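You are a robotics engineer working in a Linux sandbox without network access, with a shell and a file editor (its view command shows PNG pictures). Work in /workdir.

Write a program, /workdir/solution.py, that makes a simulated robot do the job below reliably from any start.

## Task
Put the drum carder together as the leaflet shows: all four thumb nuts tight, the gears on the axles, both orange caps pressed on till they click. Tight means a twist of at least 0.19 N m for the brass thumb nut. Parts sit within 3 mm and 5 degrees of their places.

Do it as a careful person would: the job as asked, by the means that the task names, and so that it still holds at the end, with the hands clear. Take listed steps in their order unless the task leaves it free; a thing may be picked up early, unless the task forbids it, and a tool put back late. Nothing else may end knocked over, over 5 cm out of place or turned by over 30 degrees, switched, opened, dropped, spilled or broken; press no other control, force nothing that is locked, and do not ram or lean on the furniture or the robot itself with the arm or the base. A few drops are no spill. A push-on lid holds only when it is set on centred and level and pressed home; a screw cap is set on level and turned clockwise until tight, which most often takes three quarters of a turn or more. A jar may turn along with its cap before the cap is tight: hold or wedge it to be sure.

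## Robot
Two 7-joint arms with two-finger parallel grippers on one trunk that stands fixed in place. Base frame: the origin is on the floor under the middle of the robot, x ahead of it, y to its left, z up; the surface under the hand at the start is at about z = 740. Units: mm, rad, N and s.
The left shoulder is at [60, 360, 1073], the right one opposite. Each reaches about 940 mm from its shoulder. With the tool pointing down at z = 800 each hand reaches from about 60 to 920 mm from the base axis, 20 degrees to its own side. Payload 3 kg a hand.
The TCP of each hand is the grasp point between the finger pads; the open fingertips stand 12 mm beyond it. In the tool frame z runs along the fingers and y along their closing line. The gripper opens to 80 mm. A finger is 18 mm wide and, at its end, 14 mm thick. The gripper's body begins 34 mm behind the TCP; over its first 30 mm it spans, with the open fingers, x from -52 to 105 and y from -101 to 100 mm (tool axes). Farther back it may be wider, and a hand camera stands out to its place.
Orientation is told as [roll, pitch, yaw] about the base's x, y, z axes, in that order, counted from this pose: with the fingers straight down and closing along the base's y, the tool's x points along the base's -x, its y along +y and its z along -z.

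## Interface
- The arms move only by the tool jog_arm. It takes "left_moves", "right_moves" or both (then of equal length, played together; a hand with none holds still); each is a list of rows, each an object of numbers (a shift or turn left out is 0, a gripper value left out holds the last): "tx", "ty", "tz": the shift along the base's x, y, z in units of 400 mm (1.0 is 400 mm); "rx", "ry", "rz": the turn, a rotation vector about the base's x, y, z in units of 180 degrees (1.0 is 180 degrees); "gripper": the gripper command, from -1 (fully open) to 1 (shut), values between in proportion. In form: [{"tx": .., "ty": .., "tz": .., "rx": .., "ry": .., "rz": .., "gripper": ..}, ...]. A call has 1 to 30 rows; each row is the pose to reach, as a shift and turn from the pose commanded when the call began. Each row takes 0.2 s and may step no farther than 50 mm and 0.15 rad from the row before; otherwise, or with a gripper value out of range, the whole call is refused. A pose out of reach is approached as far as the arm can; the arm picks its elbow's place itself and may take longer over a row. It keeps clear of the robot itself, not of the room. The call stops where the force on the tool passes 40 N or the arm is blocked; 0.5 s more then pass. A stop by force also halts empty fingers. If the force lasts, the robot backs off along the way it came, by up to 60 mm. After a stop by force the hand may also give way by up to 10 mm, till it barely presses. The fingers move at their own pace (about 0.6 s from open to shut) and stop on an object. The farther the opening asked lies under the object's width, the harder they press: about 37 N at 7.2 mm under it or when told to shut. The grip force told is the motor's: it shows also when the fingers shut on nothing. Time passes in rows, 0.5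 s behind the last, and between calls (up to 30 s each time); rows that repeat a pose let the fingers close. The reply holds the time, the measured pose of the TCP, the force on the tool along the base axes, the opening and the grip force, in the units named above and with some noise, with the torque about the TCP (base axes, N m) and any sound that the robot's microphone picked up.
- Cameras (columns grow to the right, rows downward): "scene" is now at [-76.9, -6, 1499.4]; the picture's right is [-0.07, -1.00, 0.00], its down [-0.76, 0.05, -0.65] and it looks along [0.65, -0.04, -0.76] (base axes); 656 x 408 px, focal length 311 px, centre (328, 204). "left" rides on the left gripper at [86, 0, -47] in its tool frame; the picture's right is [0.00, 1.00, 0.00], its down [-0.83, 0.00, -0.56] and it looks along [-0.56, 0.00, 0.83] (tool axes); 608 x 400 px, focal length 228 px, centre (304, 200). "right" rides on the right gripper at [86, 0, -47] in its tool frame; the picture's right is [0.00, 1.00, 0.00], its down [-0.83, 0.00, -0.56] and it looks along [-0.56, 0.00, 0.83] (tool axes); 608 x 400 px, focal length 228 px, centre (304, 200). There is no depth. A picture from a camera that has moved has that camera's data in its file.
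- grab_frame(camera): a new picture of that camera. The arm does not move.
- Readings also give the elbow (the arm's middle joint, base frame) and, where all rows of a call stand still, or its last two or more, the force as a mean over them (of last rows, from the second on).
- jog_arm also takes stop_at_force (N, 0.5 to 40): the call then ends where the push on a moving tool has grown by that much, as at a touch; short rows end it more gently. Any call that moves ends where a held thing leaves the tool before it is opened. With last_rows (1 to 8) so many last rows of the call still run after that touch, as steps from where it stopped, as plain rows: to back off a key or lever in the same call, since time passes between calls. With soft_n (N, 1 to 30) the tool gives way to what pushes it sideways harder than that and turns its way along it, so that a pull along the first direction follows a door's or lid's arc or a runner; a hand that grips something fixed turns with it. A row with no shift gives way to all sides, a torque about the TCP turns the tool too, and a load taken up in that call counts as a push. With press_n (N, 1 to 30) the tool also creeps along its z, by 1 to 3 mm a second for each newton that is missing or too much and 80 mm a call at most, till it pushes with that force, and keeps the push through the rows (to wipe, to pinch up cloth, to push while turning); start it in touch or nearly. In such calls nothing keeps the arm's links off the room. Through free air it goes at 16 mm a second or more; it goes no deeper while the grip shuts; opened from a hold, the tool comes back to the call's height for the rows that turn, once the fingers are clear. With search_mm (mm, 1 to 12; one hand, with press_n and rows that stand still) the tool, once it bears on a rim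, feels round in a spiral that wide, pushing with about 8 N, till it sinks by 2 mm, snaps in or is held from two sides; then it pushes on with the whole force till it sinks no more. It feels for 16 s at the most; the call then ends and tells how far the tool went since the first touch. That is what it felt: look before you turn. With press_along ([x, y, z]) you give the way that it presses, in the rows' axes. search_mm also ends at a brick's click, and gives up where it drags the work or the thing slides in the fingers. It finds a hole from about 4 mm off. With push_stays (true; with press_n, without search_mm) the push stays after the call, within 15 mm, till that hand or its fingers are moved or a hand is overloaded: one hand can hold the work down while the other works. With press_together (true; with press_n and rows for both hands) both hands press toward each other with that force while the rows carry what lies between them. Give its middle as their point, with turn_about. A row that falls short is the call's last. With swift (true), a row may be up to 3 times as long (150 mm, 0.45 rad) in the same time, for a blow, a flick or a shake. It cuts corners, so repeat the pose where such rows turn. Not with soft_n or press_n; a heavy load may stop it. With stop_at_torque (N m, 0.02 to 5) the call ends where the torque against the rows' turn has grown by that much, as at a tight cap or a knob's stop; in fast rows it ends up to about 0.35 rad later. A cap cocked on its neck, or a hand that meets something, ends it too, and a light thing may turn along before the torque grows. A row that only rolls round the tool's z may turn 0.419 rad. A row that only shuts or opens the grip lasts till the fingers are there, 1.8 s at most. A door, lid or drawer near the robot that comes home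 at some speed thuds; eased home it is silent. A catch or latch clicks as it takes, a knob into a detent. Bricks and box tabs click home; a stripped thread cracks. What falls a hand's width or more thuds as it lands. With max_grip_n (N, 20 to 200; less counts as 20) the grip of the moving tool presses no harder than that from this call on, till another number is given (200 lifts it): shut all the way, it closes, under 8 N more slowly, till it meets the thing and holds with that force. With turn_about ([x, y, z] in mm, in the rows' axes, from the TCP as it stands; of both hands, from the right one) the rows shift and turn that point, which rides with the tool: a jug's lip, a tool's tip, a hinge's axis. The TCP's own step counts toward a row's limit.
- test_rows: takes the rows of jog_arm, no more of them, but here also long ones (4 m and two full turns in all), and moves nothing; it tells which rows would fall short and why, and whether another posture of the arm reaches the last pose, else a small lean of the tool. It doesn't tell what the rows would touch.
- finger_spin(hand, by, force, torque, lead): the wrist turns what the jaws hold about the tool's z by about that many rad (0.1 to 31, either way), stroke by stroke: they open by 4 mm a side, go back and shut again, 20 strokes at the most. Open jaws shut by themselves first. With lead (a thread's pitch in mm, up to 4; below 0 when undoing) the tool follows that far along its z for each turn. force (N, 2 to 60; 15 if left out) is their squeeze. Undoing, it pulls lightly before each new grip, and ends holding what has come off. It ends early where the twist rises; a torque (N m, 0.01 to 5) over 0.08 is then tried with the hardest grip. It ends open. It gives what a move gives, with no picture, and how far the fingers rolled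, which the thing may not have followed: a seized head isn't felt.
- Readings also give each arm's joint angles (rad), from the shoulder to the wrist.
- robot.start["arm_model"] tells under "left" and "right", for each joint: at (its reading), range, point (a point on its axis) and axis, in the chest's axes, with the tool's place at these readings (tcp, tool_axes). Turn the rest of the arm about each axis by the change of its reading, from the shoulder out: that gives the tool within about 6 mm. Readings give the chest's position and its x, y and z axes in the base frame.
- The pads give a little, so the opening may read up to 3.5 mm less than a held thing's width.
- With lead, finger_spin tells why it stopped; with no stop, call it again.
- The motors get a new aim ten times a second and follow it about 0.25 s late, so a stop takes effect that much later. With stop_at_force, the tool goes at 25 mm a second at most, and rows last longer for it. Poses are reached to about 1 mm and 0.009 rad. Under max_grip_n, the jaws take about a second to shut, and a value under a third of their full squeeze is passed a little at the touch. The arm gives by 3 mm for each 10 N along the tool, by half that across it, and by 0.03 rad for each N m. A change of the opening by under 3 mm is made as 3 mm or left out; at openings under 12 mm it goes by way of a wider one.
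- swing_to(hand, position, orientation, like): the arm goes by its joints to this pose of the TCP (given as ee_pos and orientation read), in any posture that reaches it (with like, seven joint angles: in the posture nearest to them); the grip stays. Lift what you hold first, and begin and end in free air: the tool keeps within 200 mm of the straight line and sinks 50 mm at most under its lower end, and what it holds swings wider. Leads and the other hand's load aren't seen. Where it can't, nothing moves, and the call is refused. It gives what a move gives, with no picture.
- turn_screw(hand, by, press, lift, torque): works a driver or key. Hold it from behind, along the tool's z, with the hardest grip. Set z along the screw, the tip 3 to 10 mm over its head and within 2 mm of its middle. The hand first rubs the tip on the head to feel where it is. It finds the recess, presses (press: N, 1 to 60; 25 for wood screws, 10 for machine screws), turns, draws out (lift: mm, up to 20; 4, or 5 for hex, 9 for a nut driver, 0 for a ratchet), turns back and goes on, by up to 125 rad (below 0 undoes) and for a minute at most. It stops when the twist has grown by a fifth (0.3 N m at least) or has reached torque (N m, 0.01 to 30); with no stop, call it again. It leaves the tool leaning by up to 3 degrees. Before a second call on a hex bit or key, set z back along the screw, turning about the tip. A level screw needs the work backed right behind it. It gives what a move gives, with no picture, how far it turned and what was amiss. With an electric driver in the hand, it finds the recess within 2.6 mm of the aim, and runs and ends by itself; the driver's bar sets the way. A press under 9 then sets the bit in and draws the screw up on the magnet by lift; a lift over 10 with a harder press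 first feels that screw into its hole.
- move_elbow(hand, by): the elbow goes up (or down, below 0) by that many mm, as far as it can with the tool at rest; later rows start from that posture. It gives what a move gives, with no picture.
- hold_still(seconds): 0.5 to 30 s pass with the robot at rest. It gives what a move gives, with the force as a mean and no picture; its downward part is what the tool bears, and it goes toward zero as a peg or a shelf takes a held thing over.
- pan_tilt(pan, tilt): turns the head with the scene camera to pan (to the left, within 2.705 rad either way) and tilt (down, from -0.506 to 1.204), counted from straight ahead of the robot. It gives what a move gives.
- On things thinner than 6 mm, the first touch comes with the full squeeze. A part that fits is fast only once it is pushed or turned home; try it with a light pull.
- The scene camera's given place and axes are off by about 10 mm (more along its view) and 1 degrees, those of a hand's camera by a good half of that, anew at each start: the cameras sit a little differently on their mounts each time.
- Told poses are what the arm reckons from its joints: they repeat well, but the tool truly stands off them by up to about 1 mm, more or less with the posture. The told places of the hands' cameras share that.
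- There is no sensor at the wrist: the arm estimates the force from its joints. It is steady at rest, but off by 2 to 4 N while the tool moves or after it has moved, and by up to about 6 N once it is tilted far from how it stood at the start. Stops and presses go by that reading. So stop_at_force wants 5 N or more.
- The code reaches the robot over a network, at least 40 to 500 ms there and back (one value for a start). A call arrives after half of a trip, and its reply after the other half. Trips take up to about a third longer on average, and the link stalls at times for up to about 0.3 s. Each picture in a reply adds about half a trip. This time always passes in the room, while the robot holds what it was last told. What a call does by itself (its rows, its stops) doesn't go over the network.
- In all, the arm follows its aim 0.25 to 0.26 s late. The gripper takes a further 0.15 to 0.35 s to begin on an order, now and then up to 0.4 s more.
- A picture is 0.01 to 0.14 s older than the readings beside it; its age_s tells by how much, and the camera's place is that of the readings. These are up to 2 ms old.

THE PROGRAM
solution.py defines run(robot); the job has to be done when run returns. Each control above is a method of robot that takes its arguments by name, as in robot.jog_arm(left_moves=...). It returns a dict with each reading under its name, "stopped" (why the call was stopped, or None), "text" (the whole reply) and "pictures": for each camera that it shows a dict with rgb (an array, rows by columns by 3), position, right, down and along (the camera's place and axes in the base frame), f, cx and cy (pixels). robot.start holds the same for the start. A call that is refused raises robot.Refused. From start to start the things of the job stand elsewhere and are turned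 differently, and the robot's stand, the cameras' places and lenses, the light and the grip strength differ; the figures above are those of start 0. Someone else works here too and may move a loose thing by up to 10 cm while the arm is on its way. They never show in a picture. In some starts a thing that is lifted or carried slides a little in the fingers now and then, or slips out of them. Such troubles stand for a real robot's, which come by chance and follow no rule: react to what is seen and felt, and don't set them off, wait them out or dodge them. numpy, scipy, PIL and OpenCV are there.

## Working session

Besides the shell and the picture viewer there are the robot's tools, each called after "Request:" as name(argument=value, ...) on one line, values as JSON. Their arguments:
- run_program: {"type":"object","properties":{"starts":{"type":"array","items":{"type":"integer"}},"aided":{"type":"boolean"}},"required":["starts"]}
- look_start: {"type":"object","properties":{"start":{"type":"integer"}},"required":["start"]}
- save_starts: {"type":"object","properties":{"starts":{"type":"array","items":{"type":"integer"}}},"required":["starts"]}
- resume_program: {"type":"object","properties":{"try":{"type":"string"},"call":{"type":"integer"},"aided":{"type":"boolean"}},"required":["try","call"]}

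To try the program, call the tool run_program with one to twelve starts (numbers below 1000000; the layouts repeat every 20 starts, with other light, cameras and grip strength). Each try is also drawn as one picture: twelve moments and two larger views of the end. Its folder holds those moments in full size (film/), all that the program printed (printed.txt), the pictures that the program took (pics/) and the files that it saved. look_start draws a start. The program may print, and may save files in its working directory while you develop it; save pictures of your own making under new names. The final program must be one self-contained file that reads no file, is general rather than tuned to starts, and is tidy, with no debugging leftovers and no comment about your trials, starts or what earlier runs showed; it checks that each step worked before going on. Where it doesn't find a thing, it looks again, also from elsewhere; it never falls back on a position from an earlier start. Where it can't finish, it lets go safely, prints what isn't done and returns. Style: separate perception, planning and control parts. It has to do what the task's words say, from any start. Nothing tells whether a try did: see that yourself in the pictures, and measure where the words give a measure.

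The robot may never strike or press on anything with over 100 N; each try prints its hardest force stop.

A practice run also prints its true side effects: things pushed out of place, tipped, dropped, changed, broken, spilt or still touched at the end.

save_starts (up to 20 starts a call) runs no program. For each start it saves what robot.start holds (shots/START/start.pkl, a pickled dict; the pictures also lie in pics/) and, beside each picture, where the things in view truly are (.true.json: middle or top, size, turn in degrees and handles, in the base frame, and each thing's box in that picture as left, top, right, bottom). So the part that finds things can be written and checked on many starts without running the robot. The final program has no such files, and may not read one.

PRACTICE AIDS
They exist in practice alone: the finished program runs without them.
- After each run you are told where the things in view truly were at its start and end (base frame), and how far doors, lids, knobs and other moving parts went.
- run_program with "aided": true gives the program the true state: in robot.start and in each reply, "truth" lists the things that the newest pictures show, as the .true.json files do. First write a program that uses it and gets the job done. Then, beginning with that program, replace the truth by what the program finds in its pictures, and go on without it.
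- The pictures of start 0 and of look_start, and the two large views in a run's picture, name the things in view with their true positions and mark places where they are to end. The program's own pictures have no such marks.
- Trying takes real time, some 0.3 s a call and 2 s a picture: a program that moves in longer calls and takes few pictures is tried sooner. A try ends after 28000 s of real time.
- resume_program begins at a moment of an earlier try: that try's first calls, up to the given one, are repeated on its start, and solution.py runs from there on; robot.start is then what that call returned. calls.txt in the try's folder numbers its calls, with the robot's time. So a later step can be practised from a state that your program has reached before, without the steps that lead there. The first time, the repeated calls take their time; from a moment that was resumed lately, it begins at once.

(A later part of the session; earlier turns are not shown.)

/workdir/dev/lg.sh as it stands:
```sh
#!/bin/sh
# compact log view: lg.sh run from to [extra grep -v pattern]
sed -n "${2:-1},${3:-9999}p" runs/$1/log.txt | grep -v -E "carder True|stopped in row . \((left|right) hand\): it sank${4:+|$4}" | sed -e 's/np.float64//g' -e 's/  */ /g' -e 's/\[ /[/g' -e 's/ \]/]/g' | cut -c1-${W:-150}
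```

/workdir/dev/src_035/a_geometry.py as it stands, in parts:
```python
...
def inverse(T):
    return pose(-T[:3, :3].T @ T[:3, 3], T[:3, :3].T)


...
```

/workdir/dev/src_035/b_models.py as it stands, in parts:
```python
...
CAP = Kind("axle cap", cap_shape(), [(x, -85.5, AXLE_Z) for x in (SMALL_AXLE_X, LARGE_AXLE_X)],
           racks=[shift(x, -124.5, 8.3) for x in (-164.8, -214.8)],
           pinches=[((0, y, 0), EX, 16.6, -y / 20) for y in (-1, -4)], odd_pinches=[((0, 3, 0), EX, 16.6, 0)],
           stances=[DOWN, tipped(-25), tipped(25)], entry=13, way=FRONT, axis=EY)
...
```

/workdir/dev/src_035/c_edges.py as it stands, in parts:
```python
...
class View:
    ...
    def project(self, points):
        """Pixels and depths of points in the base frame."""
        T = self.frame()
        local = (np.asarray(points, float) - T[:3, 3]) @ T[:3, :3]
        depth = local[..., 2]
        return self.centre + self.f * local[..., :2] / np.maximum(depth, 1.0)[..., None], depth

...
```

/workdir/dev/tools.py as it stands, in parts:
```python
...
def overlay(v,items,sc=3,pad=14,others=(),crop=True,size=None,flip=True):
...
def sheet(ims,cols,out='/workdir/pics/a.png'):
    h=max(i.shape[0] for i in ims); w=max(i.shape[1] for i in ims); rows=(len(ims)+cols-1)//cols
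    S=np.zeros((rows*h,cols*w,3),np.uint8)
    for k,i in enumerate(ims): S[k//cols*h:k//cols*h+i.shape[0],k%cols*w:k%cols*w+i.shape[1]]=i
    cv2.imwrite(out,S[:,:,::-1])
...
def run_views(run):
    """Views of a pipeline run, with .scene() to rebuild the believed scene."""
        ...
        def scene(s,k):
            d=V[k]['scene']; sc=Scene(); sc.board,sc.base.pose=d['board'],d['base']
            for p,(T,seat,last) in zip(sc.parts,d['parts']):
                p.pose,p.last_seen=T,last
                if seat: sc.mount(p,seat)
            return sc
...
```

```bash
cd /workdir; cat dev/src/e_scene.py; sed -n '/^CAP = /,/^$/p' dev/src/b_models.py; grep -n -i "cap" dev/src/b_models.py; cat dev/tools.py | head -80
```

```text
# =====================================================================================
# Perception: what stands where
# =====================================================================================

TABLE_Z = 740.0
WORK_AREA = np.array([[220.0, -520.0], [900.0, 560.0]])
SURE, CERTAIN = 0.5, 0.68
SMALL = 22.0


@dataclass(eq=False)
class Part:
    kind: Kind
    pose: np.ndarray = None     # in the base frame; None while it is lost or held
    seat: tuple = None          # its place in the carder, once it is on
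    last_seen: np.ndarray = None


def squared(T):
    """The pose with the axis that stands most nearly upright set quite upright."""
    k = np.argmax(np.abs(T[2, :3]))
    return aligned(T, np.eye(3)[k], np.sign(T[2, k]) * EZ)


def nearest_views(views, shape, T, most=8):
    points = apply(T, shape.points[thinned(len(shape.points), 40)])
    showing = [view for view in views if view.shows(points).mean() > 0.2]
    return sorted(showing, key=lambda view: np.linalg.norm(view.eye - points.mean(0)))[:most]


def unlike(kind, matches, most):
    """The poses of the best matches, leaving out each that is like a better one."""
    chosen = []
    for _, T in sorted(matches, key=lambda match: -match[0]):
        if len(chosen) < most and not any(kind.alike(T, other) for other in chosen):
            chosen.append(T)
    return chosen


class Scene:
    """The board, the carder as far as it is built, and the loose parts."""

    def __init__(self):
        self.board, self.base, self.assembly = None, Part(BASE), BASE.shape
        self.parts = [Part(kind) for kind in STEPS for _ in kind.seats]

    @property
    def carder(self):
        return self.base.pose

    @property
    def mounted(self):
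        return [part for part in self.parts if part.seat]

    def loose(self, kind):
        return [part for part in self.parts if part.kind is kind and not part.seat]

    def free_seats(self, kind):
        return [seat for seat in kind.seats if not any(part.kind is kind and part.seat == seat for part in self.parts)]

    def mount(self, part, seat):
        part.seat = seat
        part.pose = self.carder @ shift(*seat)
        self.assembly = Shape.joined([(BASE.shape, np.zeros(3))] + [(p.kind.shape, np.array(p.seat)) for p in self.mounted])

    def half_on(self, part):
        """The free seat on which a loose part has made a start and how far out it stands, or None."""
        kind = part.kind
        for seat in self.free_seats(kind) if part.pose is not None and not part.seat else ():
            out = (apply(inverse(self.carder), part.pose[:3, 3]) - seat) @ kind.way
            there = self.carder @ pose(seat + out * np.array(kind.way))
            if (-2.3 if kind.thread else -4) < out < kind.entry - 2 and any(kind.alike(there @ T, part.pose, 4, 10) for T in [np.eye(4), *kind.turns]):
                return seat, out
        return None

    def move_carder(self, T):
        for part in [part for part in self.parts if part.seat or self.half_on(part)]:
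            part.pose = T @ inverse(self.carder) @ part.pose
        self.base.pose = T

    def fixtures(self):
        return [(BOARD, self.board), (TABLE, self.board), (LEAFLET, self.board @ LEAFLET_ON_BOARD), (RACKS, self.board)]

    def things(self, *without):
        """Shapes and poses of the parts. To leave out the base is to leave out the whole carder."""
        without = list(without) + (self.mounted if self.base in without else [])
        return [(p.kind.shape, p.pose) for p in [self.base] + self.parts if p.pose is not None and p not in without]

    def screens(self, *without):
        """All that can hide a thing from a camera."""
        return self.things(*without) + self.fixtures()

    def hovering(self, part, T):
        """How far a part at this pose is from all that could bear it. Below 0 it lies inside something."""
        return min(shape.distance(apply(inverse(P) @ T, part.kind.shape.points)).min() for shape, P in self.screens(part))

    def ground_under(self, shape, T):
        """The height of the board if the shape lies wholly over it, else that of the table."""
        over_board = BOARD.distance(apply(inverse(self.board) @ T, shape.points) * [1, 1, 0] - EZ) < 0
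        return self.board[2, 3] - (0 if over_board.all() else BOARD_THICKNESS)

    def on_even_ground(self, shape, T):
        """Whether there is no rack and no edge of the board under the shape."""
        points = apply(inverse(self.board) @ T, shape.points) * [1, 1, 0]
        over_board = BOARD.distance(points - EZ) < 0
        return over_board.all() == over_board.any() and RACKS.distance(points + EZ).min() > 0

    def rate(self, shape, fit, views, others):
        """How far a fit can be trusted: right ones come near 1, wrong ones stay under SURE."""
        if fit.count < 25:
            return 0.0
        return fit.score * min(1.0, 0.4 + 1.2 * colour_match(shape, fit.pose, views, others))

    def settle(self, part, start, views, slack=(6, 6, 3, 12, 12, 10)):
        """The pose near start at which a loose part fits the pictures best, and its rating."""
        shape, others = part.kind.shape, self.screens(part)
        views = nearest_views(views, shape, start)
        fit = fit_edges(shape, start, views, self.things(part), slack, (6, 4, 2))
        rating, level = self.rate(shape, fit, views, others), squared(fit.pose)
        tilt = gap(level, fit.pose)[1]
        if tilt < 15:
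            flat = fit_edges(shape, level, views, others, (3, 3, 1, 0.1, 0.1, 5), (3, 2))
            flat_rating = self.rate(shape, flat, views, others)
            lies_flat = tilt < (12 if self.on_even_ground(shape, fit.pose) and part.kind.leanings else 4)
            if lies_flat or flat_rating > rating - 0.06 and self.on_even_ground(shape, fit.pose):
                fit, rating = flat, flat_rating
        return fit.pose, rating - 0.03 * np.clip(self.hovering(part, fit.pose) - 3, 0, 5)

    def best_stance(self, part, found, views):
        """A small part looks much the same in several stances, so all are tried at the place where it was found.

        It counts against a stance if the part would hover in it, or lie inside what bears it."""
        kind, shape, (T, _) = part.kind, part.kind.shape, found
        if shape.radius > SMALL:
            return found
        views, ground, starts = nearest_views(views, shape, T), self.ground_under(shape, T), []
        for rest, yaw in itertools.product(kind.resting_poses(), range(0, 360, 24)):
            start = shift(*T[:2, 3], ground) @ turn(EZ, yaw) @ rest
            starts.append((0, start if T[2, 3] < start[2, 3] + 9 else pose(T[:3, 3], start[:3, :3])))

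        def merit(fit):
            unborne = min(self.hovering(part, fit[0]), apply(fit[0], shape.points)[:, 2].min() - ground)
            return fit[1] + 0.03 * kind.alike(fit[0], T) - 0.06 * np.clip(abs(unborne) - 1.5, 0, 4)

        best = max([found] + [self.settle(part, P, views, (4, 4, 2, 6, 6, 12)) for P in unlike(kind, starts, len(starts))], key=merit)
        end_for_end = pose(shape.solids[0].centre) @ turn(EX, 180) @ pose(-shape.solids[0].centre)
        return max([best, self.settle(part, best[0] @ end_for_end, views, (4, 4, 2, 6, 6, 12))], key=merit)

    def volume(self, part, shape, views, area, heights):
        return Volume(views, np.r_[area[0] - shape.radius, min(heights)], np.r_[area[1] + shape.radius, max(heights)],
                      {solid.colour for solid in shape.solids} - {None}, self.things(part))

    def guesses(self, part, shape, rests, views, area, most):
        """Likely poses of a shape in an area, out of the given poses of rest."""
        volume = self.volume(part, shape, views, area, np.concatenate([apply(rest, shape.points)[:, 2] for rest in rests]))
        return unlike(part.kind, [match for rest in rests for match in volume.matches(shape, rest, most)], most)

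    def likely_poses(self, part, views, area, most):
        """Poses in which a part may lie flat on the table or the board, in a rack or in a seat."""
        kind, top = part.kind, self.board[2, 3]
        rests = [moved(rest, EZ * ground) for rest in kind.resting_poses() for ground in (top - BOARD_THICKNESS, top)]
        rests += [pose(EZ * (top + rack[2, 3])) for rack in kind.racks[:1]]
        seats = [self.carder @ shift(*seat) for seat in self.free_seats(kind) if self.mounted]
        return self.guesses(part, kind.shape, rests, views, area, most) + seats

    def odd_poses(self, part, views, area):
        """Poses in which a part may lie tilted, or on top of other things."""
        shape, ground = part.kind.shape, self.board[2, 3] - BOARD_THICKNESS
        matches = self.volume(part, shape, views, area, (ground, ground + 150)).tumbles(shape, ground)
        flips = [shift(*shape.centre) @ flip @ shift(*-shape.centre) for flip in HALF_TURNS]
        poses = [(-k, T @ flip) for k, T in enumerate(unlike(part.kind, matches, 8)) for flip in [np.eye(4)] + flips]
        return unlike(part.kind, poses, 24)

    def is_vacant(self, kind, T):
        """Whether nothing is in the middle of a part at this pose, unless it is the stud or the axle of a free seat."""
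        astride = self.mounted and any(np.linalg.norm(np.cross(apply(inverse(self.carder), T[:3, 3]) - seat, kind.way)) < 3
                                       for seat in self.free_seats(kind))
        others = self.things(self.base) if astride else self.things()
        return all(shape.distance(apply(inverse(P) @ T, kind.shape.centre)) > 2 for shape, P in others)

    def search(self, parts, views, area=WORK_AREA, least=SURE, thorough=False):
        """Looks for lost parts of one kind all over an area. Sets the poses of those that are found."""
        first, kind, lost = parts[0], parts[0].kind, list(parts)
        fits = [self.settle(first, T, views) for T in self.likely_poses(first, views, area, 6 + 6 * len(parts))]
        if thorough:
            fits += [self.settle(first, T, views) for T in self.odd_poses(first, views, area)]
        for T, rating in sorted(fits, key=lambda fit: -fit[1]):
            if lost and rating > least and self.is_vacant(kind, T):
                part = lost.pop()
                part.pose = kind.nearest(self.best_stance(part, (T, rating), views)[0], self.board)
        return not lost

    def find_board(self, views):
        """Finds the board by way of a part in its rack, and confirms it by the board's own outline."""
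        for kind in (GUARD, BASE, LARGE_DRUM, WHITE_GEAR):
            part, rack = Part(kind), kind.racks[0]
            rest = shift(z=TABLE_Z + BOARD_THICKNESS + rack[2, 3])
            for guess in self.guesses(part, kind.shape, [rest], views, WORK_AREA, 3):
                anchor = fit_edges(kind.shape, guess, views, slack=(6, 6, 6, 0.1, 0.1, 10), reaches=(6, 4, 2))
                fit = fit_edges(BOARD, anchor.pose @ inverse(rack), views, slack=(8, 8, 2, 0.02, 0.02, 2), reaches=(10, 6, 3, 2))
                if anchor.score > SURE and fit.score > SURE:
                    self.board = fit.pose
                    return True
        return False

    def take_stock(self, views):
        """Finds the parts that are still lost, in their racks or elsewhere. Returns whether all are known."""
        kinds = {kind: [p for p in [self.base] + self.parts if p.kind is kind and p.pose is None] for kind in [BASE] + STEPS}
        racked = [(part, self.board @ rack) for kind, parts in kinds.items() for part, rack in zip(parts, kind.racks)
                  if len(parts) == len(kind.racks)]
        for part, T in racked:
            part.pose = T
        for part, T in racked:
            found, rating = self.settle(part, T, views, (3, 3, 1, 0.1, 0.1, 2))
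            part.pose = found if rating > SURE else None
        lost = [[part for part in parts if part.pose is None] for parts in kinds.values()]
        return all([self.search(parts, views) for parts in lost if parts])

    def follow_carder(self, views):
        """Measures the carder's pose anew, and searches about if it was moved. Returns whether it is known."""
        others = self.screens(self.base)

        def best_fit(starts):
            levelled = [shift(*T[:2, 3], self.board[2, 3] + BASE.racks[0][2, 3]) @ turn(EZ, heading(T[:3, 0])) for T in starts]
            return max((fit_edges(self.assembly, T, views, others, (6, 6, 1, 0.1, 0.1, 4), (6, 3, 2)) for T in levelled),
                       key=lambda fit: fit.score * (fit.count > 100))

        fit = best_fit([self.carder])
        if fit.score < CERTAIN:
            area = self.carder[:2, 3] + np.array([[-130], [130]])
            fit = best_fit([fit.pose] + self.guesses(self.base, self.assembly, [shift(z=self.carder[2, 3])], views, area, 5))
        if fit.score > SURE and fit.count > 100:
            self.move_carder(fit.pose)
        return fit.score > SURE and fit.count > 100

    def axle_shift(self, seat, views):
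        """How far beside a seat the tip of its axle lies, as a drum has some play in its bearings."""
        axle = np.array([seat[0], 0, AXLE_Z])
        parts = [part for part in self.mounted if part.seat[::2] == seat[::2]]
        shape = Shape.joined([(part.kind.shape, part.seat - axle) for part in parts])
        fit = fit_edges(shape, self.carder @ pose(axle), views, self.screens(*parts), (0.7, 1.5, 0.3, 0.05, 0.01, 0.7),
                        (3, 2), axes=self.carder[:3, :3])
        return apply(inverse(self.carder) @ fit.pose, AXLE_TIP * EY)[0] - seat[0] if fit.score > SURE else 0.0

    def trace(self, part, starts, views):
        """The pose, near one of the starts on the way to its seat, at which a part fits best, and its rating."""
        shape, way, others = part.kind.shape, np.abs(part.kind.way), self.screens(part)
        slack = np.r_[1.2 + 3 * way, 1.5 + 20 * way * (part.kind is BLACK_GEAR)]
        fits = [fit_edges(shape, T, views, others, slack, (4, 3, 2), axes=self.carder[:3, :3]) for T in starts]
        return max(((fit.pose, self.rate(shape, fit, views, others)) for fit in fits), key=lambda found: found[1])

    def follow(self, part, views):
        """Measures a loose part's pose anew, and searches about if it was moved. Returns whether it is known."""
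        before = part.pose
        found, rating = (self.trace(part, [before], views) if self.half_on(part)
                         else self.best_stance(part, self.settle(part, before, views), views))
        part.pose, part.last_seen = None, before[:3, 3]
        if rating < CERTAIN:
            self.search([part], views, before[:2, 3] + np.array([[-130], [130]]), max(SURE, rating + 0.08))
        if part.pose is not None or rating > SURE:
            part.pose = part.kind.nearest(found if part.pose is None else part.pose, before)
        return part.pose is not None


def slide_in_hand(kind, expected, earlier, views):
    """How a held part has slid since an earlier picture, as a motion in the tool frame, or None if it has not.

    Between the pads a part can only sink and pivot. It has slid if each pose fits its own pictures clearly better."""
    down = unit(sum(-view.tool[2, :3] * [1, 0, 1] for view in [earlier] + views))
    axes, pinch, sway = np.column_stack([np.cross(EY, down), EY, down]), 5 * EZ, min(2.5, kind.shape.radius / 12)
    earlier, views = [earlier.from_hand()], [view.from_hand() for view in views]

    def fitted(start, pictures, across=0.01, along=0.01, degrees=0.01, reaches=(2,)):
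        fit = fit_edges(kind.shape, start, pictures, slack=(across, 0.05, along, 0.05, degrees, 0.05),
                        reaches=reaches, axes=axes, pivot=pinch)
        return Fit(fit.pose, fit.score * (fit.count >= 15 * len(pictures)), fit.count, fit.spread)

    then = fitted(expected, earlier, 1, 1, 1.5, (4, 2))
    now, unmoved = fitted(then.pose, views, 0.4, 2, sway, (4, 3, 2)), fitted(then.pose, views)
    for depths, pivots in (((0, 2, 4, 6, 9, 12), range(-15, 16, 5)), ((0, 4, 8), range(-90, 91, 9))):
        if now.score < max(SURE, then.score - 0.1):
            slides = {(depth, degrees): pose(pinch + depth * down) @ turn(EY, degrees) @ pose(-pinch)
                      for depth in depths for degrees in pivots}
            fits = {size: fitted(slide @ then.pose, views[-1:], 0.4, 2, sway, (3, 2)) for size, slide in slides.items()}
            best = max(fits, key=lambda size: fits[size].score - 0.004 * size[0] - 0.012 * abs(size[1]) ** 0.7 / sway)
            now = max(now, fitted(fits[best].pose, views, 0.2, 2, sway), key=lambda fit: fit.score)
    gain, loss = now.score - unmoved.score, then.score - fitted(now.pose, earlier).score
    slid = now.score > SURE and gain > 0.1 and gain + loss > 0.25
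    return kind.nearest(now.pose, then.pose) @ inverse(then.pose) if slid else None
CAP = Kind("axle cap", cap_shape(), [(x, -85.5, AXLE_Z) for x in (SMALL_AXLE_X, LARGE_AXLE_X)],
           racks=[shift(x, -124.5, 8.3) for x in (-164.8, -214.8)],
           pinches=[((0, y, 0), EX, 16.6, -y / 20) for y in (-1, -4)], odd_pinches=[((0, 3, 0), EX, 16.6, 0)],
           stances=[DOWN, tipped(-25), tipped(25)], entry=13, way=FRONT, axis=EY)
STEPS = [WALL, CHUTE, SMALL_DRUM, LARGE_DRUM, RAIL, GUARD, BRUSH, NUT, BLACK_GEAR, WHITE_GEAR, CAP]

75:def cap_shape():
191:CAP = Kind("axle cap", cap_shape(), [(x, -85.5, AXLE_Z) for x in (SMALL_AXLE_X, LARGE_AXLE_X)],
195:STEPS = [WALL, CHUTE, SMALL_DRUM, LARGE_DRUM, RAIL, GUARD, BRUSH, NUT, BLACK_GEAR, WHITE_GEAR, CAP]
import glob,json,pickle,os,sys
SRC=sorted(glob.glob('/workdir/dev/src/*.py'))
exec(compile(''.join(open(f).read() for f in SRC),'all','exec'),globals())
np.set_printoptions(precision=2,suppress=True,linewidth=170)
CAM0=pose((86,0,-47),nearest_rotation(np.array([[0,1,0],[-.8271,0,-.562],[-.562,0,.8271]]).T))
def old_views(run,herun='runs/005_start0'):
    he=pickle.load(open(herun+'/he.pkl','rb')); cams={}
    for c in ('left','right'): cams[c]=Camera(); cams[c].error=he[c,6]
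    V={}
    for f in sorted(glob.glob(run+'/pics/*.png')):
        n,c=os.path.basename(f)[:-4].split('_')
        if c=='scene' or n=='000': continue
        d=json.load(open(f[:-4]+'.json')); d['rgb']=cv2.imread(f)[:,:,::-1].copy()
        v=View(d,cams[c]); v.name=f'{n}{c[0]}'; V[int(n)]=v
    return V
def overlay(v,items,sc=3,pad=14,others=(),crop=True,size=None,flip=True):
    pts=[]
    for shape,T in items:
        rows=shape.edges(apply(inverse(T),v.eye)); P=apply(T,rows[:,:3]); k=v.shows(P+0.6*rows[:,6:9]@T[:3,:3].T,list(others)+[i for i in items if i[1] is not T]); pts.append(v.project(P[k])[0])
    a=np.vstack(pts) if pts else np.zeros((0,2))
    lo,hi=(np.maximum(a.min(0)-pad,0).astype(int),np.minimum(a.max(0)+pad,v.size).astype(int)) if crop and len(a) else (np.zeros(2,int),v.size)
    im=v.rgb[lo[1]:hi[1],lo[0]:hi[0]]
    if size: sc=min(size[0]/im.shape[1],size[1]/im.shape[0])
    im=cv2.resize(im,None,fx=sc,fy=sc,interpolation=cv2.INTER_CUBIC); im=(255*(im/255.)**0.8).astype(np.uint8)
    for k,p in enumerate(pts):
        for q in (p-lo+.5)*sc-.5: cv2.circle(im,tuple(np.round(q*8).astype(int)),int(8*min(1.2,0.4*sc)),[(0,255,255),(255,0,255),(255,255,0),(0,255,0)][k%4],-1,cv2.LINE_AA,3)
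    if flip: im=im[::-1,::-1].copy()
    cv2.putText(im,str(getattr(v,'name','')),(3,12),0,.45,(255,255,0),1)
    return im
def sheet(ims,cols,out='/workdir/pics/a.png'):
    h=max(i.shape[0] for i in ims); w=max(i.shape[1] for i in ims); rows=(len(ims)+cols-1)//cols
    S=np.zeros((rows*h,cols*w,3),np.uint8)
    for k,i in enumerate(ims): S[k//cols*h:k//cols*h+i.shape[0],k%cols*w:k%cols*w+i.shape[1]]=i
    cv2.imwrite(out,S[:,:,::-1])
def show(T):
    return f"{np.round(T[:3,3],2)} zyx {np.round(Rotation.from_matrix(T[:3,:3]).as_euler('ZYX',degrees=True),2)}"
def fit_dims(make,D,items,others=()):
    """items: list of (T, views). Gauss-Newton over poses and dimensions."""
    D=dict(D); keys=list(D); Ts=[T for T,_ in items]
    for it,reach in enumerate((4,3,2,2,2,2)):
        sh=make(D); J=[];r=[];w=[]
        for n,(_,views) in enumerate(items):
            T=Ts[n]=fit_edges(sh,Ts[n],views,others,reaches=(reach,)).pose
            for v in views:
                s=EdgeSearch(v,sh,T,others,reach)
                if not len(s.local): continue
                away,wt,ch=s.misfit(T,max(.7,reach*.35)); eye=apply(inverse(T),v.eye); Jd=np.zeros((len(away),len(keys)))
                from scipy.spatial import cKDTree
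                for k,key in enumerate(keys):
                    e=make({**D,key:D[key]+0.01}).edges(eye)[:,:3]; d,i=cKDTree(e).query(s.local); dl=np.where((d<0.03)[:,None],e[i]-s.local,0)/0.01
                    Jd[:,k]=((dl@T[:3,:3].T)*ch[:,:3]).sum(1)
                Jp=np.zeros((len(away),6*len(items))); Jp[:,6*n:6*n+6]=ch
                J.append(np.hstack([Jd,Jp])); r.append(away); w.append(wt)
        J=np.vstack(J);r=np.concatenate(r);w=np.concatenate(w)
        H=(J*w[:,None]).T@J+np.diag(np.r_[np.ones(len(keys))*.5,np.tile([.01,.01,.01,100,100,100],len(items))]); x=np.linalg.solve(H,(J*w[:,None]).T@r)
        for k,key in enumerate(keys): D[key]+=x[k]
        Ts=[twisted(T,x[len(keys)+6*n:][:6]) for n,T in enumerate(Ts)]
    sd=np.sqrt(np.diag(np.linalg.inv(H)))
    print('  '.join(f'{k}={D[k]:.2f}({sd[i]:.2f})' for i,k in enumerate(keys)),'score %.2f'%(w.mean()/.8))
    return D,Ts
K0=pose((640,-160,0))@turn(EZ,-108)
def exp_views(run):
    V=[]
    for f in sorted(glob.glob(run+'/v*.pkl')):
        d=pickle.load(open(f,'rb')); c=Camera(); c.error=d['err']; v=View(d['p'],c,d['tool'],d['width']); v.name=f"{len(V)}{d['hand'][0]}"; V.append(v)
    return V
def survey(s,cal=True):
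    run=glob.glob(f'/workdir/runs/022_start{s}')[0]; cams={c:Camera() for c in ('left','right')}; V=[]
    for f in sorted(glob.glob(run+'/pics/*.png')):
        n,c=os.path.basename(f)[:-4].split('_')
        if c=='scene' or n=='000': continue
        d=json.load(open(f[:-4]+'.json')); d['rgb']=cv2.imread(f)[:,:,::-1].copy()
        v=View(d,cams[c]); v.name=f'{s}:{len(V)}{c[0]}'; v.side=c; V.append(v)
    if cal:
        p=run+'/he2.pkl'
        if not os.path.exists(p):
            for c in cams: calibrate(cams[c],[v for v in V if v.side==c])
            pickle.dump({c:cams[c].error for c in cams},open(p,'wb'))
        for c,e in pickle.load(open(p,'rb')).items(): cams[c].error=e
    return V
```

```bash
cd /workdir; n=$(grep -n "#1094" runs/035_start402/log.txt | tail -1 | cut -d: -f1); W=130 sh dev/lg.sh 035_start402 $n 2000 "swing_to| push |CAUGHT|wriggled|lined up|axle shift|felt|placing|== axle" | head -90
```

```text
 1936.7 #1106 !! SETBACK in snap_on : the cap did not click
 1968.9 #1128 letting go [0.8 0.8 -0.2 0.1 -0.1 0.] F [-1.2 -0.6 -0.6]
 1975.2 #1136 follow [1.2 -0.8 1.1 -0.3 -1. 1.4] r0.89 v 285
 1975.2 #1136 PLAN axle cap left pick [-105 -240 17] y91 l[-29 -1] o33 | put [19 -94 64] y-93 l[30 9] short 0.0 bs 12 seat 
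 1986.7 #1142 follow [-1.1 -0.1 0.6 -0.4 -1.5 -2.4] r0.77 v 287
 1988.9 #1144 follow [0.5 -0.2 -0.3 1.7 4.9 1.1] r0.82 v 288
 1994.2 #1146 grip 16.1 err [0.5 0. 0.2 0.1 0. 0.]
 1996.7 #1149 !! SETBACK in travel : the left hand has no safe way
 2070.7 #1187 !! SETBACK in snap_on : the cap did not click
 2088.7 #1201 SLID [-3.1 4.4 -45.9] v 289 298
 2104.0 #1212 letting go [-0.1 0.3 -2.9 0. 0.2 -0.] F [-1.7 0.4 1.]
 2110.4 #1220 follow [-3.8 1. -1.6 7.6 23.9 0.5] r0.94 v 304
 2110.4 #1220 PLAN axle cap left pick [-245 -246 16] y-89 l[-30 0] o33 | put [18 -94 64] y90 l[30 0] short 0.0 bs 0 seat 
 2121.5 #1226 follow [0.4 0. 0.2 -0.2 -0.8 0.3] r0.85 v 306
 2123.9 #1228 follow [-0. -0. -0.1 -0. -0. -0.] r0.78 v 307
 2130.2 #1230 grip 15.8 err [-0.5 0.2 -0.2 -0.2 0.1 -0.]
 2132.6 #1233 !! SETBACK in travel : the left hand has no safe way
 2146.1 #1240 SLID [0.1 0.3 8.6] v 308 310
 2159.7 #1247 SLID [-0. 0.3 -13.6] v 310 312
 2169.1 #1257 letting go [-0.4 -0.4 1.7 0. -0.2 0.2] F [-0.5 -0.5 -0.2]
 2175.3 #1265 follow [1.2 0.1 1. -0.2 -0.6 1.] r0.81 v 318
 2175.3 #1265 PLAN axle cap left pick [-106 -241 16] y-89 l[-29 0] o33 | put [18 -94 64] y90 l[30 0] short 0.0 bs 0 seat 
 2180.3 #1269 follow [-0.2 0.3 -0.2 -0. -0.1 0.1] r0.87 v 320
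 2183.1 #1271 follow [-0. -0.1 0. 0.1 0.3 -0.2] r0.80 v 321
 2189.1 #1273 grip 16.1 err [-0. -0.3 0.1 0.1 0.2 0.2]
 2191.5 #1276 !! SETBACK in travel : the left hand has no safe way
 2206.7 #1283 SLID [0.1 0.3 8.8] v 322 324
 2220.2 #1290 SLID [-0. 0.3 -13.7] v 324 326
 2229.8 #1300 letting go [0.2 -0.1 0.6 -0.1 0.1 -0.2] F [-0.9 -0.8 0.2]
 2236.3 #1308 follow [-0.1 -0.1 0.5 0. 0. 1.1] r0.82 v 332
 2236.3 #1308 PLAN axle cap left pick [-105 -242 16] y-89 l[-25 0] o33 | put [21 -93 64] y86 l[25 19] short 0.0 bs -12 seat 
 2241.2 #1312 follow [0.7 -0.1 0.3 -0.3 -1. -0.2] r0.91 v 334
 2243.5 #1314 follow [0. 0. 0.1 0.1 0.3 0.] r0.87 v 335
 2249.1 #1316 grip 16.1 err [0.2 0.5 -0. 0.2 -0.1 0.3]
 2324.0 #1356 stopped: stopped in row 2 (left hand): the force on the tool passed its limit at 40 N (the readings are from after t
 2325.0 #1357 !! SETBACK in snap_on : the cap did not click
 2354.0 #1375 !! SETBACK in travel : the right hand has no safe way
 2370.4 #1385 !! SETBACK in travel : the right hand has no safe way
 2396.5 #1402 letting go [0.1 0.5 0.1 -0. -0. -0.] F [-0.9 0.3 1.6]
 2402.7 #1410 follow [0.3 -0.7 0.8 0.1 -0.1 -0.2] r0.83 v 355
 2402.7 #1410 PLAN axle cap left pick [-110 -244 16] y135 l[-21 -21] o33 | put [18 -94 64] y-90 l[30 0] short 0.0 bs 0 seat 
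 2413.3 #1416 follow [-0. -0.3 -0.4 -1.5 2.9 0.9] r0.83 v 357
 2415.4 #1418 follow [-0.1 -0.2 0.2 -0.5 1. -0.5] r0.86 v 358
 2420.7 #1420 grip 16.1 err [-0.1 0.1 -0. -0.1 -0.2 -0.2]
 2423.1 #1423 !! SETBACK in travel : the left hand has no safe way
 2442.0 #1431 !! SETBACK in travel : the right hand has no safe way
 2458.1 #1441 !! SETBACK in travel : the right hand has no safe way
 2474.4 #1451 !! SETBACK in travel : the right hand has no safe way
 2498.3 #1467 letting go [0. -0.8 1.9 0. 0. 0.1] F [-0.3 -2.4 -0.1]
 2504.6 #1475 follow [0.5 -0.4 1.2 1. 3.2 -0.6] r0.94 v 374
 2504.6 #1475 PLAN axle cap left pick [-105 -241 16] y-91 l[-28 0] o33 | put [21 -93 64] y86 l[25 19] short 0.0 bs -12 seat 
 2515.5 #1481 follow [0.9 -0.3 0.2 -1.3 -4.1 1.5] r0.87 v 376
 2517.6 #1483 follow [0. 0.1 -0.1 0. 0.1 -0.1] r0.82 v 377
 2523.0 #1485 grip 15.8 err [-0. -0.6 0. 0.1 -0.1 0.2]
 2540.2 #1496 !! SETBACK in travel : the right hand has no safe way
 2562.6 #1509 !! SETBACK in travel : the right hand has no safe way
 2575.5 #1518 SLID [0.2 0. -3.9] v 378 387
 2580.5 #1519 !! SETBACK in travel : the right hand has no safe way
 2598.6 #1530 !! SETBACK in travel : the right hand has no safe way
 2623.2 #1546 letting go [0.1 0. 0.7 0.1 -0.1 0.] F [-0.4 -2.2 0.8]
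 2629.2 #1554 follow [-0.3 -0.1 0.8 -0.3 -0.9 1.] r0.85 v 396
 2629.2 #1554 PLAN axle cap left pick [-105 -242 16] y-89 l[-29 0] o33 | put [17 -94 64] y93 l[30 -9] short 0.0 bs 12 seat 
 2634.6 #1558 follow [-0.4 0.2 0.1 0.1 0.4 -0.2] r0.90 v 398
 2636.8 #1560 follow [-0.1 -0.1 0. 0.1 0.3 0.] r0.82 v 399
 2642.6 #1562 grip 16.1 err [-0.2 0.4 -0.3 -0.3 0.3 -0.3]
 2656.8 #1572 SLID [0.2 0.1 9.] v 400 402
 2674.7 #1584 letting go [0.6 -0. -2. -0.1 0.1 -0.2] F [-2.8 -2.1 2.3]
 2681.3 #1592 STANCE [-0.1 -0.2 -2.8 -129.3 47.2 -38.8] r0.57 -> 0.92
 2681.3 #1592 follow [2.4 -1.7 -1.9 7. 22.5 0.8] r0.92 v 408
 2689.7 #1594 END
```

```bash
cd /workdir; sed -n '70,84p' dev/src/b_models.py; sed -n '80,140p' dev/tools.py | grep -n "def \|class " ; cat > /tmp/v.py <<'E'
exec(open('/workdir/dev/tools.py').read())
V=run_views('035_start402')
ims=[]
for k in (226,227,248,249,250,251,253,254,261,264,285,304,408):
    try:
        sc=V.scene(k+1 if k<408 else k); v=V[k]
    except Exception as e: print(k,e); continue
    caps=[p for p in sc.parts if p.kind is CAP and not p.seat and p.pose is not None]
    sc0=V.scene(k); caps=caps or [p for p in sc0.parts if p.kind is CAP and not p.seat and p.pose is not None]
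    if not caps: continue
    T=caps[0].pose if k<240 else caps[-1].pose
    print(k, np.round((inverse(sc.board)@T)[:3,3],1), np.round((inverse(sc.board)@T)[:3,1],2))
    c=v.project(T[None,:3,3])[0][0].astype(int); r=34
    im=v.rgb[max(0,c[1]-r):c[1]+r,max(0,c[0]-r):c[0]+r]; im=cv2.resize(im,(250,250),interpolation=cv2.INTER_CUBIC)[::-1,::-1].copy()
    o=overlay(v,[(CAP.shape,T)],size=(250,250)); ims+= [im,o]
sheet(ims,6)
E
OMP_NUM_THREADS=1 python3 /tmp/v.py
```

```text
def nut_shape():
    return Shape([Rod(2, 12.5, (-2.3, 7), colour="brass"), Rod(2, 7, (-7, -2.3), colour="brass", ends=(-1,))],
                 holes([(0, 0)], 7, 2.7), step=2.5)


def cap_shape():
    return Shape([Rod(1, 8.3, (-8, 8), colour="orange")], [Mark.circle((0, 8, 0), EY, 5.3)], step=2.0)


def cradle(x, y, half_width, near, far, height):
    return [Box((x - half_width, x + half_width), (y + s * near, y + s * far), (0, height)) for s in SIDES]


# The kit's board, the racks on it and the leaflet that leans behind them, about the middle of the board's top.
BOARD = Shape([Box((-299.5, 299.5), (-274.5, 274.5), (-BOARD_THICKNESS, 0))], step=15.0, grain=600.0)
3:def truths(s):
9:def kit(s):
12:def tw(A,B):
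14:def kk(u,v,z,yaw=0): return shift(u,v,z)@turn(EZ,yaw)
19:def reaches_of(s):
22:def true_scene(s):
33:def tdesc(T,F):
35:def run_views(run):
44:    class Lazy:
46:        def __len__(s): return len(V)
48:        def view(s,k):
55:        def __getitem__(s,k): return [s.view(i) for i in range(len(V))[k]] if isinstance(k,slice) else s.view(k)
56:        def scene(s,k):
226 [-164.6 -123.9    8.5] [-0.  1. -0.]
227 [-164.9 -124.     8.3] [0.   0.99 0.16]
248 [-164.7 -123.8    8.3] [-0.01  0.99  0.16]
249 [-165.1 -125.5    8.5] [-0.02  1.   -0.  ]
250 [-165.1 -125.5    8.5] [-0.02  1.   -0.  ]
251 [-164.5 -125.3    7.2] [ 0.02 -1.    0.01]
253 [-165.5 -126.1    8.3] [ 0.03 -1.   -0.02]
254 [-165.4 -126.1    8.3] [ 0.03 -1.   -0.03]
261 [-105.7 -251.4    7.6] [ 0.7  -0.71 -0.04]
264 [-105.5 -250.     8.6] [ 0.7  -0.71 -0.02]
285 [-104.6 -248.6    9. ] [ 0.02 -1.   -0.02]
304 [-244.8 -253.9    9. ] [ 0.01 -1.    0.  ]
408 [-104.4 -250.     8.6] [-0.   -0.91 -0.42]
```

View /workdir/pics/a.png

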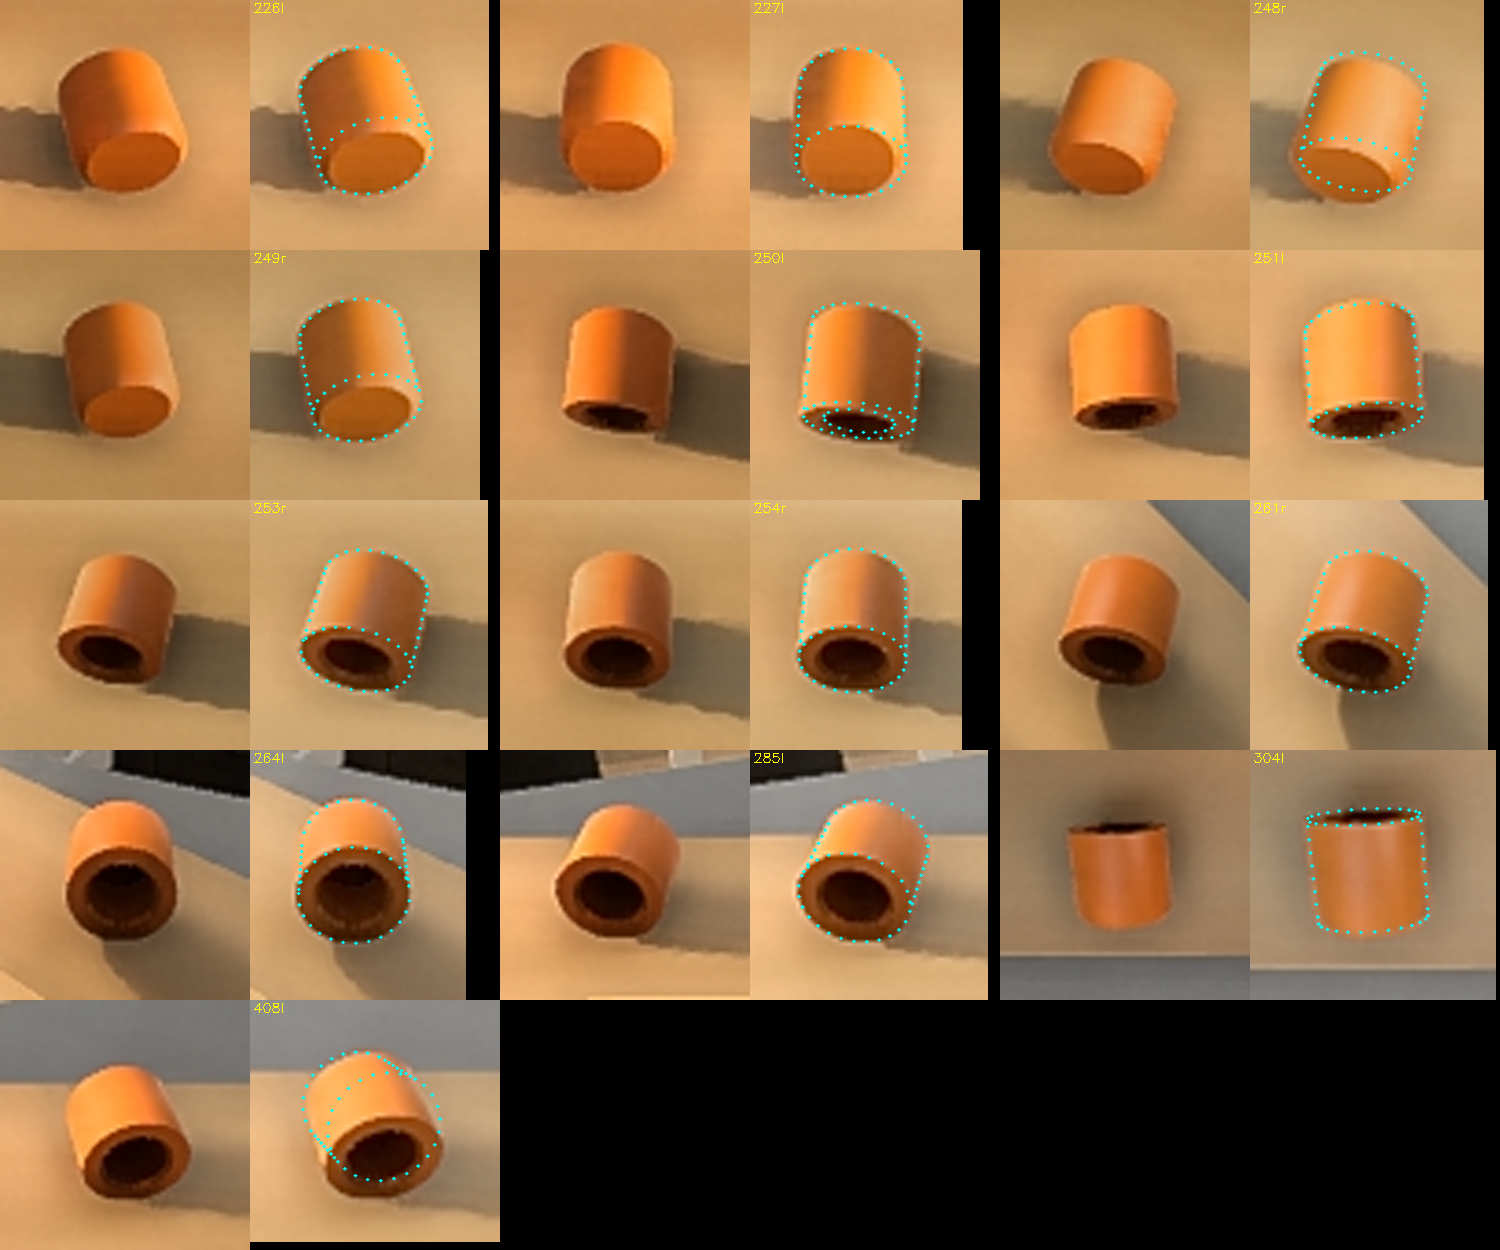

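```bash
cd /workdir; sed -n '/^class Rod/,/^class Shape/p' dev/src/a_geometry.py; sed -n '/^class Shape/,$p' dev/src/a_geometry.py; sed -n '1,75p' dev/src/e_finding.py
```

```text
class Rod:
    """A cylinder along axis 0, 1 or 2, between two limits, through the point centre."""

    def __init__(self, axis, radius, limits, centre=(0, 0, 0), colour=None, outlined=True, ends=(-1, 1)):
        self.axis, self.a, self.b = np.roll(np.eye(3), -axis, 0)
        self.radius, self.half = radius, abs(limits[1] - limits[0]) / 2
        self.centre = np.array(centre, float)
        self.centre[axis] = np.mean(limits)
        self.colour, self.outlined, self.ends = colour, outlined, ends
        self.volume = 2 * np.pi * radius ** 2 * self.half

    def distance(self, points):
        d = points - self.centre
        q = np.stack([np.hypot(d @ self.a, d @ self.b) - self.radius, np.abs(d @ self.axis) - self.half], -1)
        return np.linalg.norm(np.maximum(q, 0), axis=-1) + np.minimum(q.max(-1), 0)

    def blocks(self, points, eye):
        frame = np.stack([self.a, self.b, self.axis], 1)
        start, ray = (points - self.centre) @ frame, (eye - points) @ frame
        ray = np.where(np.abs(ray) < 1e-9, 1e-9, ray)
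        square = (ray[..., :2] ** 2).sum(-1)
        middle = -(start[..., :2] * ray[..., :2]).sum(-1) / square
        reach = middle ** 2 - ((start[..., :2] ** 2).sum(-1) - self.radius ** 2) / square
        root = np.sqrt(np.maximum(reach, 0))
        a, b = (-self.half - start[..., 2]) / ray[..., 2], (self.half - start[..., 2]) / ray[..., 2]
        first = np.maximum(np.maximum(middle - root, np.minimum(a, b)), 0)
        return (reach > 0) & (first < np.minimum(np.minimum(middle + root, np.maximum(a, b)), 1))

    def ring(self, radius, step):
        turns = spread(2 * np.pi, min(step / max(radius, 1e-6), 0.55))
        return np.cos(turns)[:, None] * self.a + np.sin(turns)[:, None] * self.b

    def surface(self, step):
        out = self.ring(self.radius, step)
        levels = spread(2 * self.half, step)
        points = [self.centre + out * self.radius + h * self.axis for h in levels]
        normals = [out] * len(levels)
        for side, r in itertools.product((-1, 1), spread(self.radius, step) + self.radius / 2):
            points.append(self.centre + self.ring(r, step) * r + side * self.half * self.axis)
            normals.append(np.tile(side * self.axis, (len(points[-1]), 1)))
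        return np.vstack(points), np.vstack(normals)

    def hull(self, step):
        rim = self.centre + self.ring(self.radius, step) * self.radius
        return np.vstack([self.surface(step)[0], rim + self.half * self.axis, rim - self.half * self.axis])

    def edges(self, eye, step):
        out = self.ring(self.radius, step)
        found = [facing_edge(self.centre + out * self.radius + side * self.half * self.axis,
                             np.cross(self.axis, out), out, side * self.axis,
                             2 * self.half, 2 * self.radius, eye) for side in self.ends]
        x, y = (eye - self.centre) @ self.a, (eye - self.centre) @ self.b
        if np.hypot(x, y) > 1.2 * self.radius:
            for side in (-1, 1):
                t = np.arctan2(y, x) + side * np.arccos(self.radius / np.hypot(x, y))
                normal = np.cos(t) * self.a + np.sin(t) * self.b
                points = self.centre + normal * self.radius + spread(2 * self.half, step)[:, None] * self.axis
                found.append(np.hstack([points, np.tile(np.r_[self.axis, normal, 1], (len(points), 1))]))
        return found


def facing_edge(points, tangent, n1, n2, width1, width2, eye):
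    """Rows of point, tangent, outward direction and outline flag for an edge between two faces.

    A crease is left out where one of its faces is too narrow in view to tell its edges apart."""
    tangent, n1, n2 = (np.broadcast_to(v, points.shape) for v in (tangent, n1, n2))
    sight = eye - points
    distance = np.linalg.norm(sight, axis=1)
    w1, w2 = ((n * sight).sum(1) * w / distance ** 2 for n, w in ((n1, width1), (n2, width2)))
    outline = (w1 > 0) != (w2 > 0)
    keep = outline | (np.minimum(w1, w2) > 0.013)
    return np.hstack([points, tangent, unit(n1 + n2), outline[:, None]])[keep]


class Mark:
    """An outline on a face: a hole's mouth or the border of an inlay."""

    def __init__(self, points, tangents, normal):
        self.centre = points.mean(0)
        self.offsets, self.tangents, self.normal = points - self.centre, tangents, np.array(normal, float)

    @classmethod
    def circle(cls, centre, normal, radius):
        rod = Rod(int(np.argmax(np.abs(normal))), radius, (0, 0))
        out = rod.ring(radius, 2.0)
        return cls(np.array(centre, float) + out * radius, np.cross(rod.axis, out), normal)

    @classmethod
    def line(cls, corners, normal, step=4.0):
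        points, tangents = [], []
        for a, b in zip(np.array(corners[:-1], float), np.array(corners[1:], float)):
            places = spread(np.linalg.norm(b - a) - 1, step)
            points.append((a + b) / 2 + places[:, None] * unit(b - a))
            tangents.append(np.tile(unit(b - a), (len(places), 1)))
        return cls(np.vstack(points), np.vstack(tangents), normal)

    def edges(self, eye, step):
        points = self.centre + self.offsets
        rows = np.hstack([points, self.tangents, np.tile(np.r_[self.normal, 0], (len(points), 1))])
        return [rows[unit(eye - points) @ self.normal > 0.3]]


class Shape:
class Shape:
    """A rigid thing made of solids, with marks on their faces and cuts where edges are missing."""

    def __init__(self, solids, marks=(), cuts=(), bulk=(), step=4.0, grain=6.0):
        self.solids, self.marks, self.cuts, self.step = list(solids), list(marks), list(cuts), step
        self.bulk = list(bulk)
        self.body = self.solids + self.bulk
        self.points = np.vstack([s.hull(grain) for s in self.body])
        self.low, self.high = self.points.min(0), self.points.max(0)
        self.centre = (self.low + self.high) / 2
        self.radius = np.linalg.norm(self.points - self.centre, axis=1).max()

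    @classmethod
    def joined(cls, pieces):
        """One shape out of pairs of a shape and its offset."""
        def gathered(name):
            found = [(copy.copy(item), offset) for shape, offset in pieces for item in getattr(shape, name)]
            for item, offset in found:
                item.centre = item.centre + offset
            return [item for item, _ in found]
        return cls(*map(gathered, ("solids", "marks", "cuts", "bulk")), step=5.0)

    def distance(self, points):
        return np.min([s.distance(points) for s in self.body], 0)

    def blocks(self, points, eye):
        return np.any([s.blocks(points, eye) for s in self.solids], 0)

    def edges(self, eye):
        """The edge samples that the shape itself does not hide from the eye."""
        rows = np.vstack([e for s in self.solids if s.outlined for e in s.edges(eye, self.step)]
                         + [np.zeros((0, 10))])
        for cut in self.cuts:
            rows = rows[cut.distance(rows[:, :3]) > 0]
        rows = np.vstack([rows] + [e for m in self.marks for e in m.edges(eye, self.step)])
        return rows[~self.blocks(rows[:, :3] + 0.6 * rows[:, 6:9], eye)]

    def resting_sides(self):
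        """The shape's own directions that can point down on a flat top, but for tall stances."""
        mass = np.average([s.centre for s in self.solids], 0, [s.volume for s in self.solids])
        hull, sides = ConvexHull(self.points - mass), []
        for corners, plane in zip(hull.points[hull.simplices], hull.equations):
            shares = np.linalg.lstsq(corners.T, plane[:3], rcond=None)[0]
            if shares.min() > -1e-9 and -plane[3] < 47 and all(angle(plane[:3], side) > 5 for side in sides):
                sides.append(plane[:3])
        return sides


# =====================================================================================
# Perception: finding a thing anywhere on the table by its colours and edges
# =====================================================================================

# Middle and spread of log(red / green), log(green / blue) and log(brightness / the picture's median).
COLOURS = {
    "red": ((0.85, 0.14, -0.4), (0.33, 0.15, 0.8)), "green": ((-0.45, 0.29, -0.6), (0.22, 0.15, 0.7)),
    "blue": ((-0.12, -0.37, -0.5), (0.15, 0.2, 0.7)), "brass": ((0.23, 0.95, -0.2), (0.12, 0.27, 0.9)),
    "orange": ((0.52, 0.75, -0.1), (0.12, 0.27, 0.7)), "walnut": ((0.3, 0.38, -0.9), (0.13, 0.17, 0.45)),
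    "wood": ((0.19, 0.32, 0.05), (0.1, 0.12, 0.5)), "black": ((0.05, 0.1, -1.2), (0.15, 0.2, 0.55)),
    "white": ((0.04, 0.13, 0.15), (0.09, 0.12, 0.5)), "steel": ((0.0, 0.04, 0.1), (0.08, 0.1, 0.7))}


def likeness(view, colour, pixels):
    """How well the picture matches a colour at the pixels, between 0 and 1."""
    def make():
        r, g, b = cv2.split(cv2.GaussianBlur(view.rgb.astype(np.float32), (0, 0), 1.0) + 8)
        tints = np.log(cv2.merge([r / g, g / b, (r + g + b) / np.median(r + g + b)]))
        middle, width = np.array(COLOURS[colour], np.float32)
        return np.round(255 / (1 + (((tints - middle) / width) ** 2).sum(-1) ** 2 / 5)).astype(np.uint8)
    return sample(view.remembered(colour, make), pixels) / np.float32(255)


def edge_field(view):
    """The direction of the edges near each pixel, as the cosine and sine of its double angle."""
    dx, dy = (cv2.Sobel(view.tones, -1, *order, scale=1 / 8) for order in ((1, 0), (0, 1)))
    field = cv2.merge([(dy * dy - dx * dx).sum(-1), -2 * (dx * dy).sum(-1)])
    field /= np.linalg.norm(field, axis=-1, keepdims=True) + 2 * EdgeSearch.FAINT ** 2
    return 2 * cv2.GaussianBlur(field, (0, 0), 1.8)


def coloured_points(shape, step):
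    """Points on the shape's outer faces, with their normals and the names of their colours."""
    points, normals, names = [], [], []
    for solid in shape.solids:
        if solid.colour:
            p, n = solid.surface(step)
            outer = np.min([s.distance(p + 0.6 * n) for s in shape.solids], 0) > 0
            points, normals, names = points + [p[outer]], normals + [n[outer]], names + [solid.colour] * outer.sum()
    return np.vstack(points), np.vstack(normals), np.array(names)


def colour_match(shape, T, views, others=()):
    """How well the pictures show the shape's colours at this pose, each colour counting alike."""
    points, normals, names = coloured_points(shape, shape.radius / 8)
    points, normals = apply(T, points + 0.6 * normals), normals @ T[:3, :3].T
    matches = {}
    for view in views:
        seen = (unit(view.eye - points) * normals).sum(1) > 0.3
        seen[seen] = view.shows(points[seen], list(others) + [(shape, T)] + [c for c in view.carried if c[0] is not shape])
        for name in set(names[seen]):
            pixels = view.project(points[seen & (names == name)])[0]
            matches.setdefault(name, []).extend(likeness(view, name, pixels))
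    return float(np.mean([np.mean(m) for m in matches.values()])) if matches else 0.0


def thinned(count, most):
    return np.random.default_rng(0).permutation(count)[:most]


def even_choice(names, allowed, most):
    """Indices of allowed points, as many of each colour."""
    groups = [np.flatnonzero(allowed & (names == name)) for name in sorted(set(names))]
    return np.concatenate([group[thinned(len(group), most // len(groups))] for group in groups])


class Volume:
    """What the pictures say of each cell in a block of space: its colours and the edges through it."""
    CELL = 4.0
    PAIRS = np.triu_indices(3)

    def __init__(self, views, low, high, colours, known=()):
        self.low = np.array(low, float)
```

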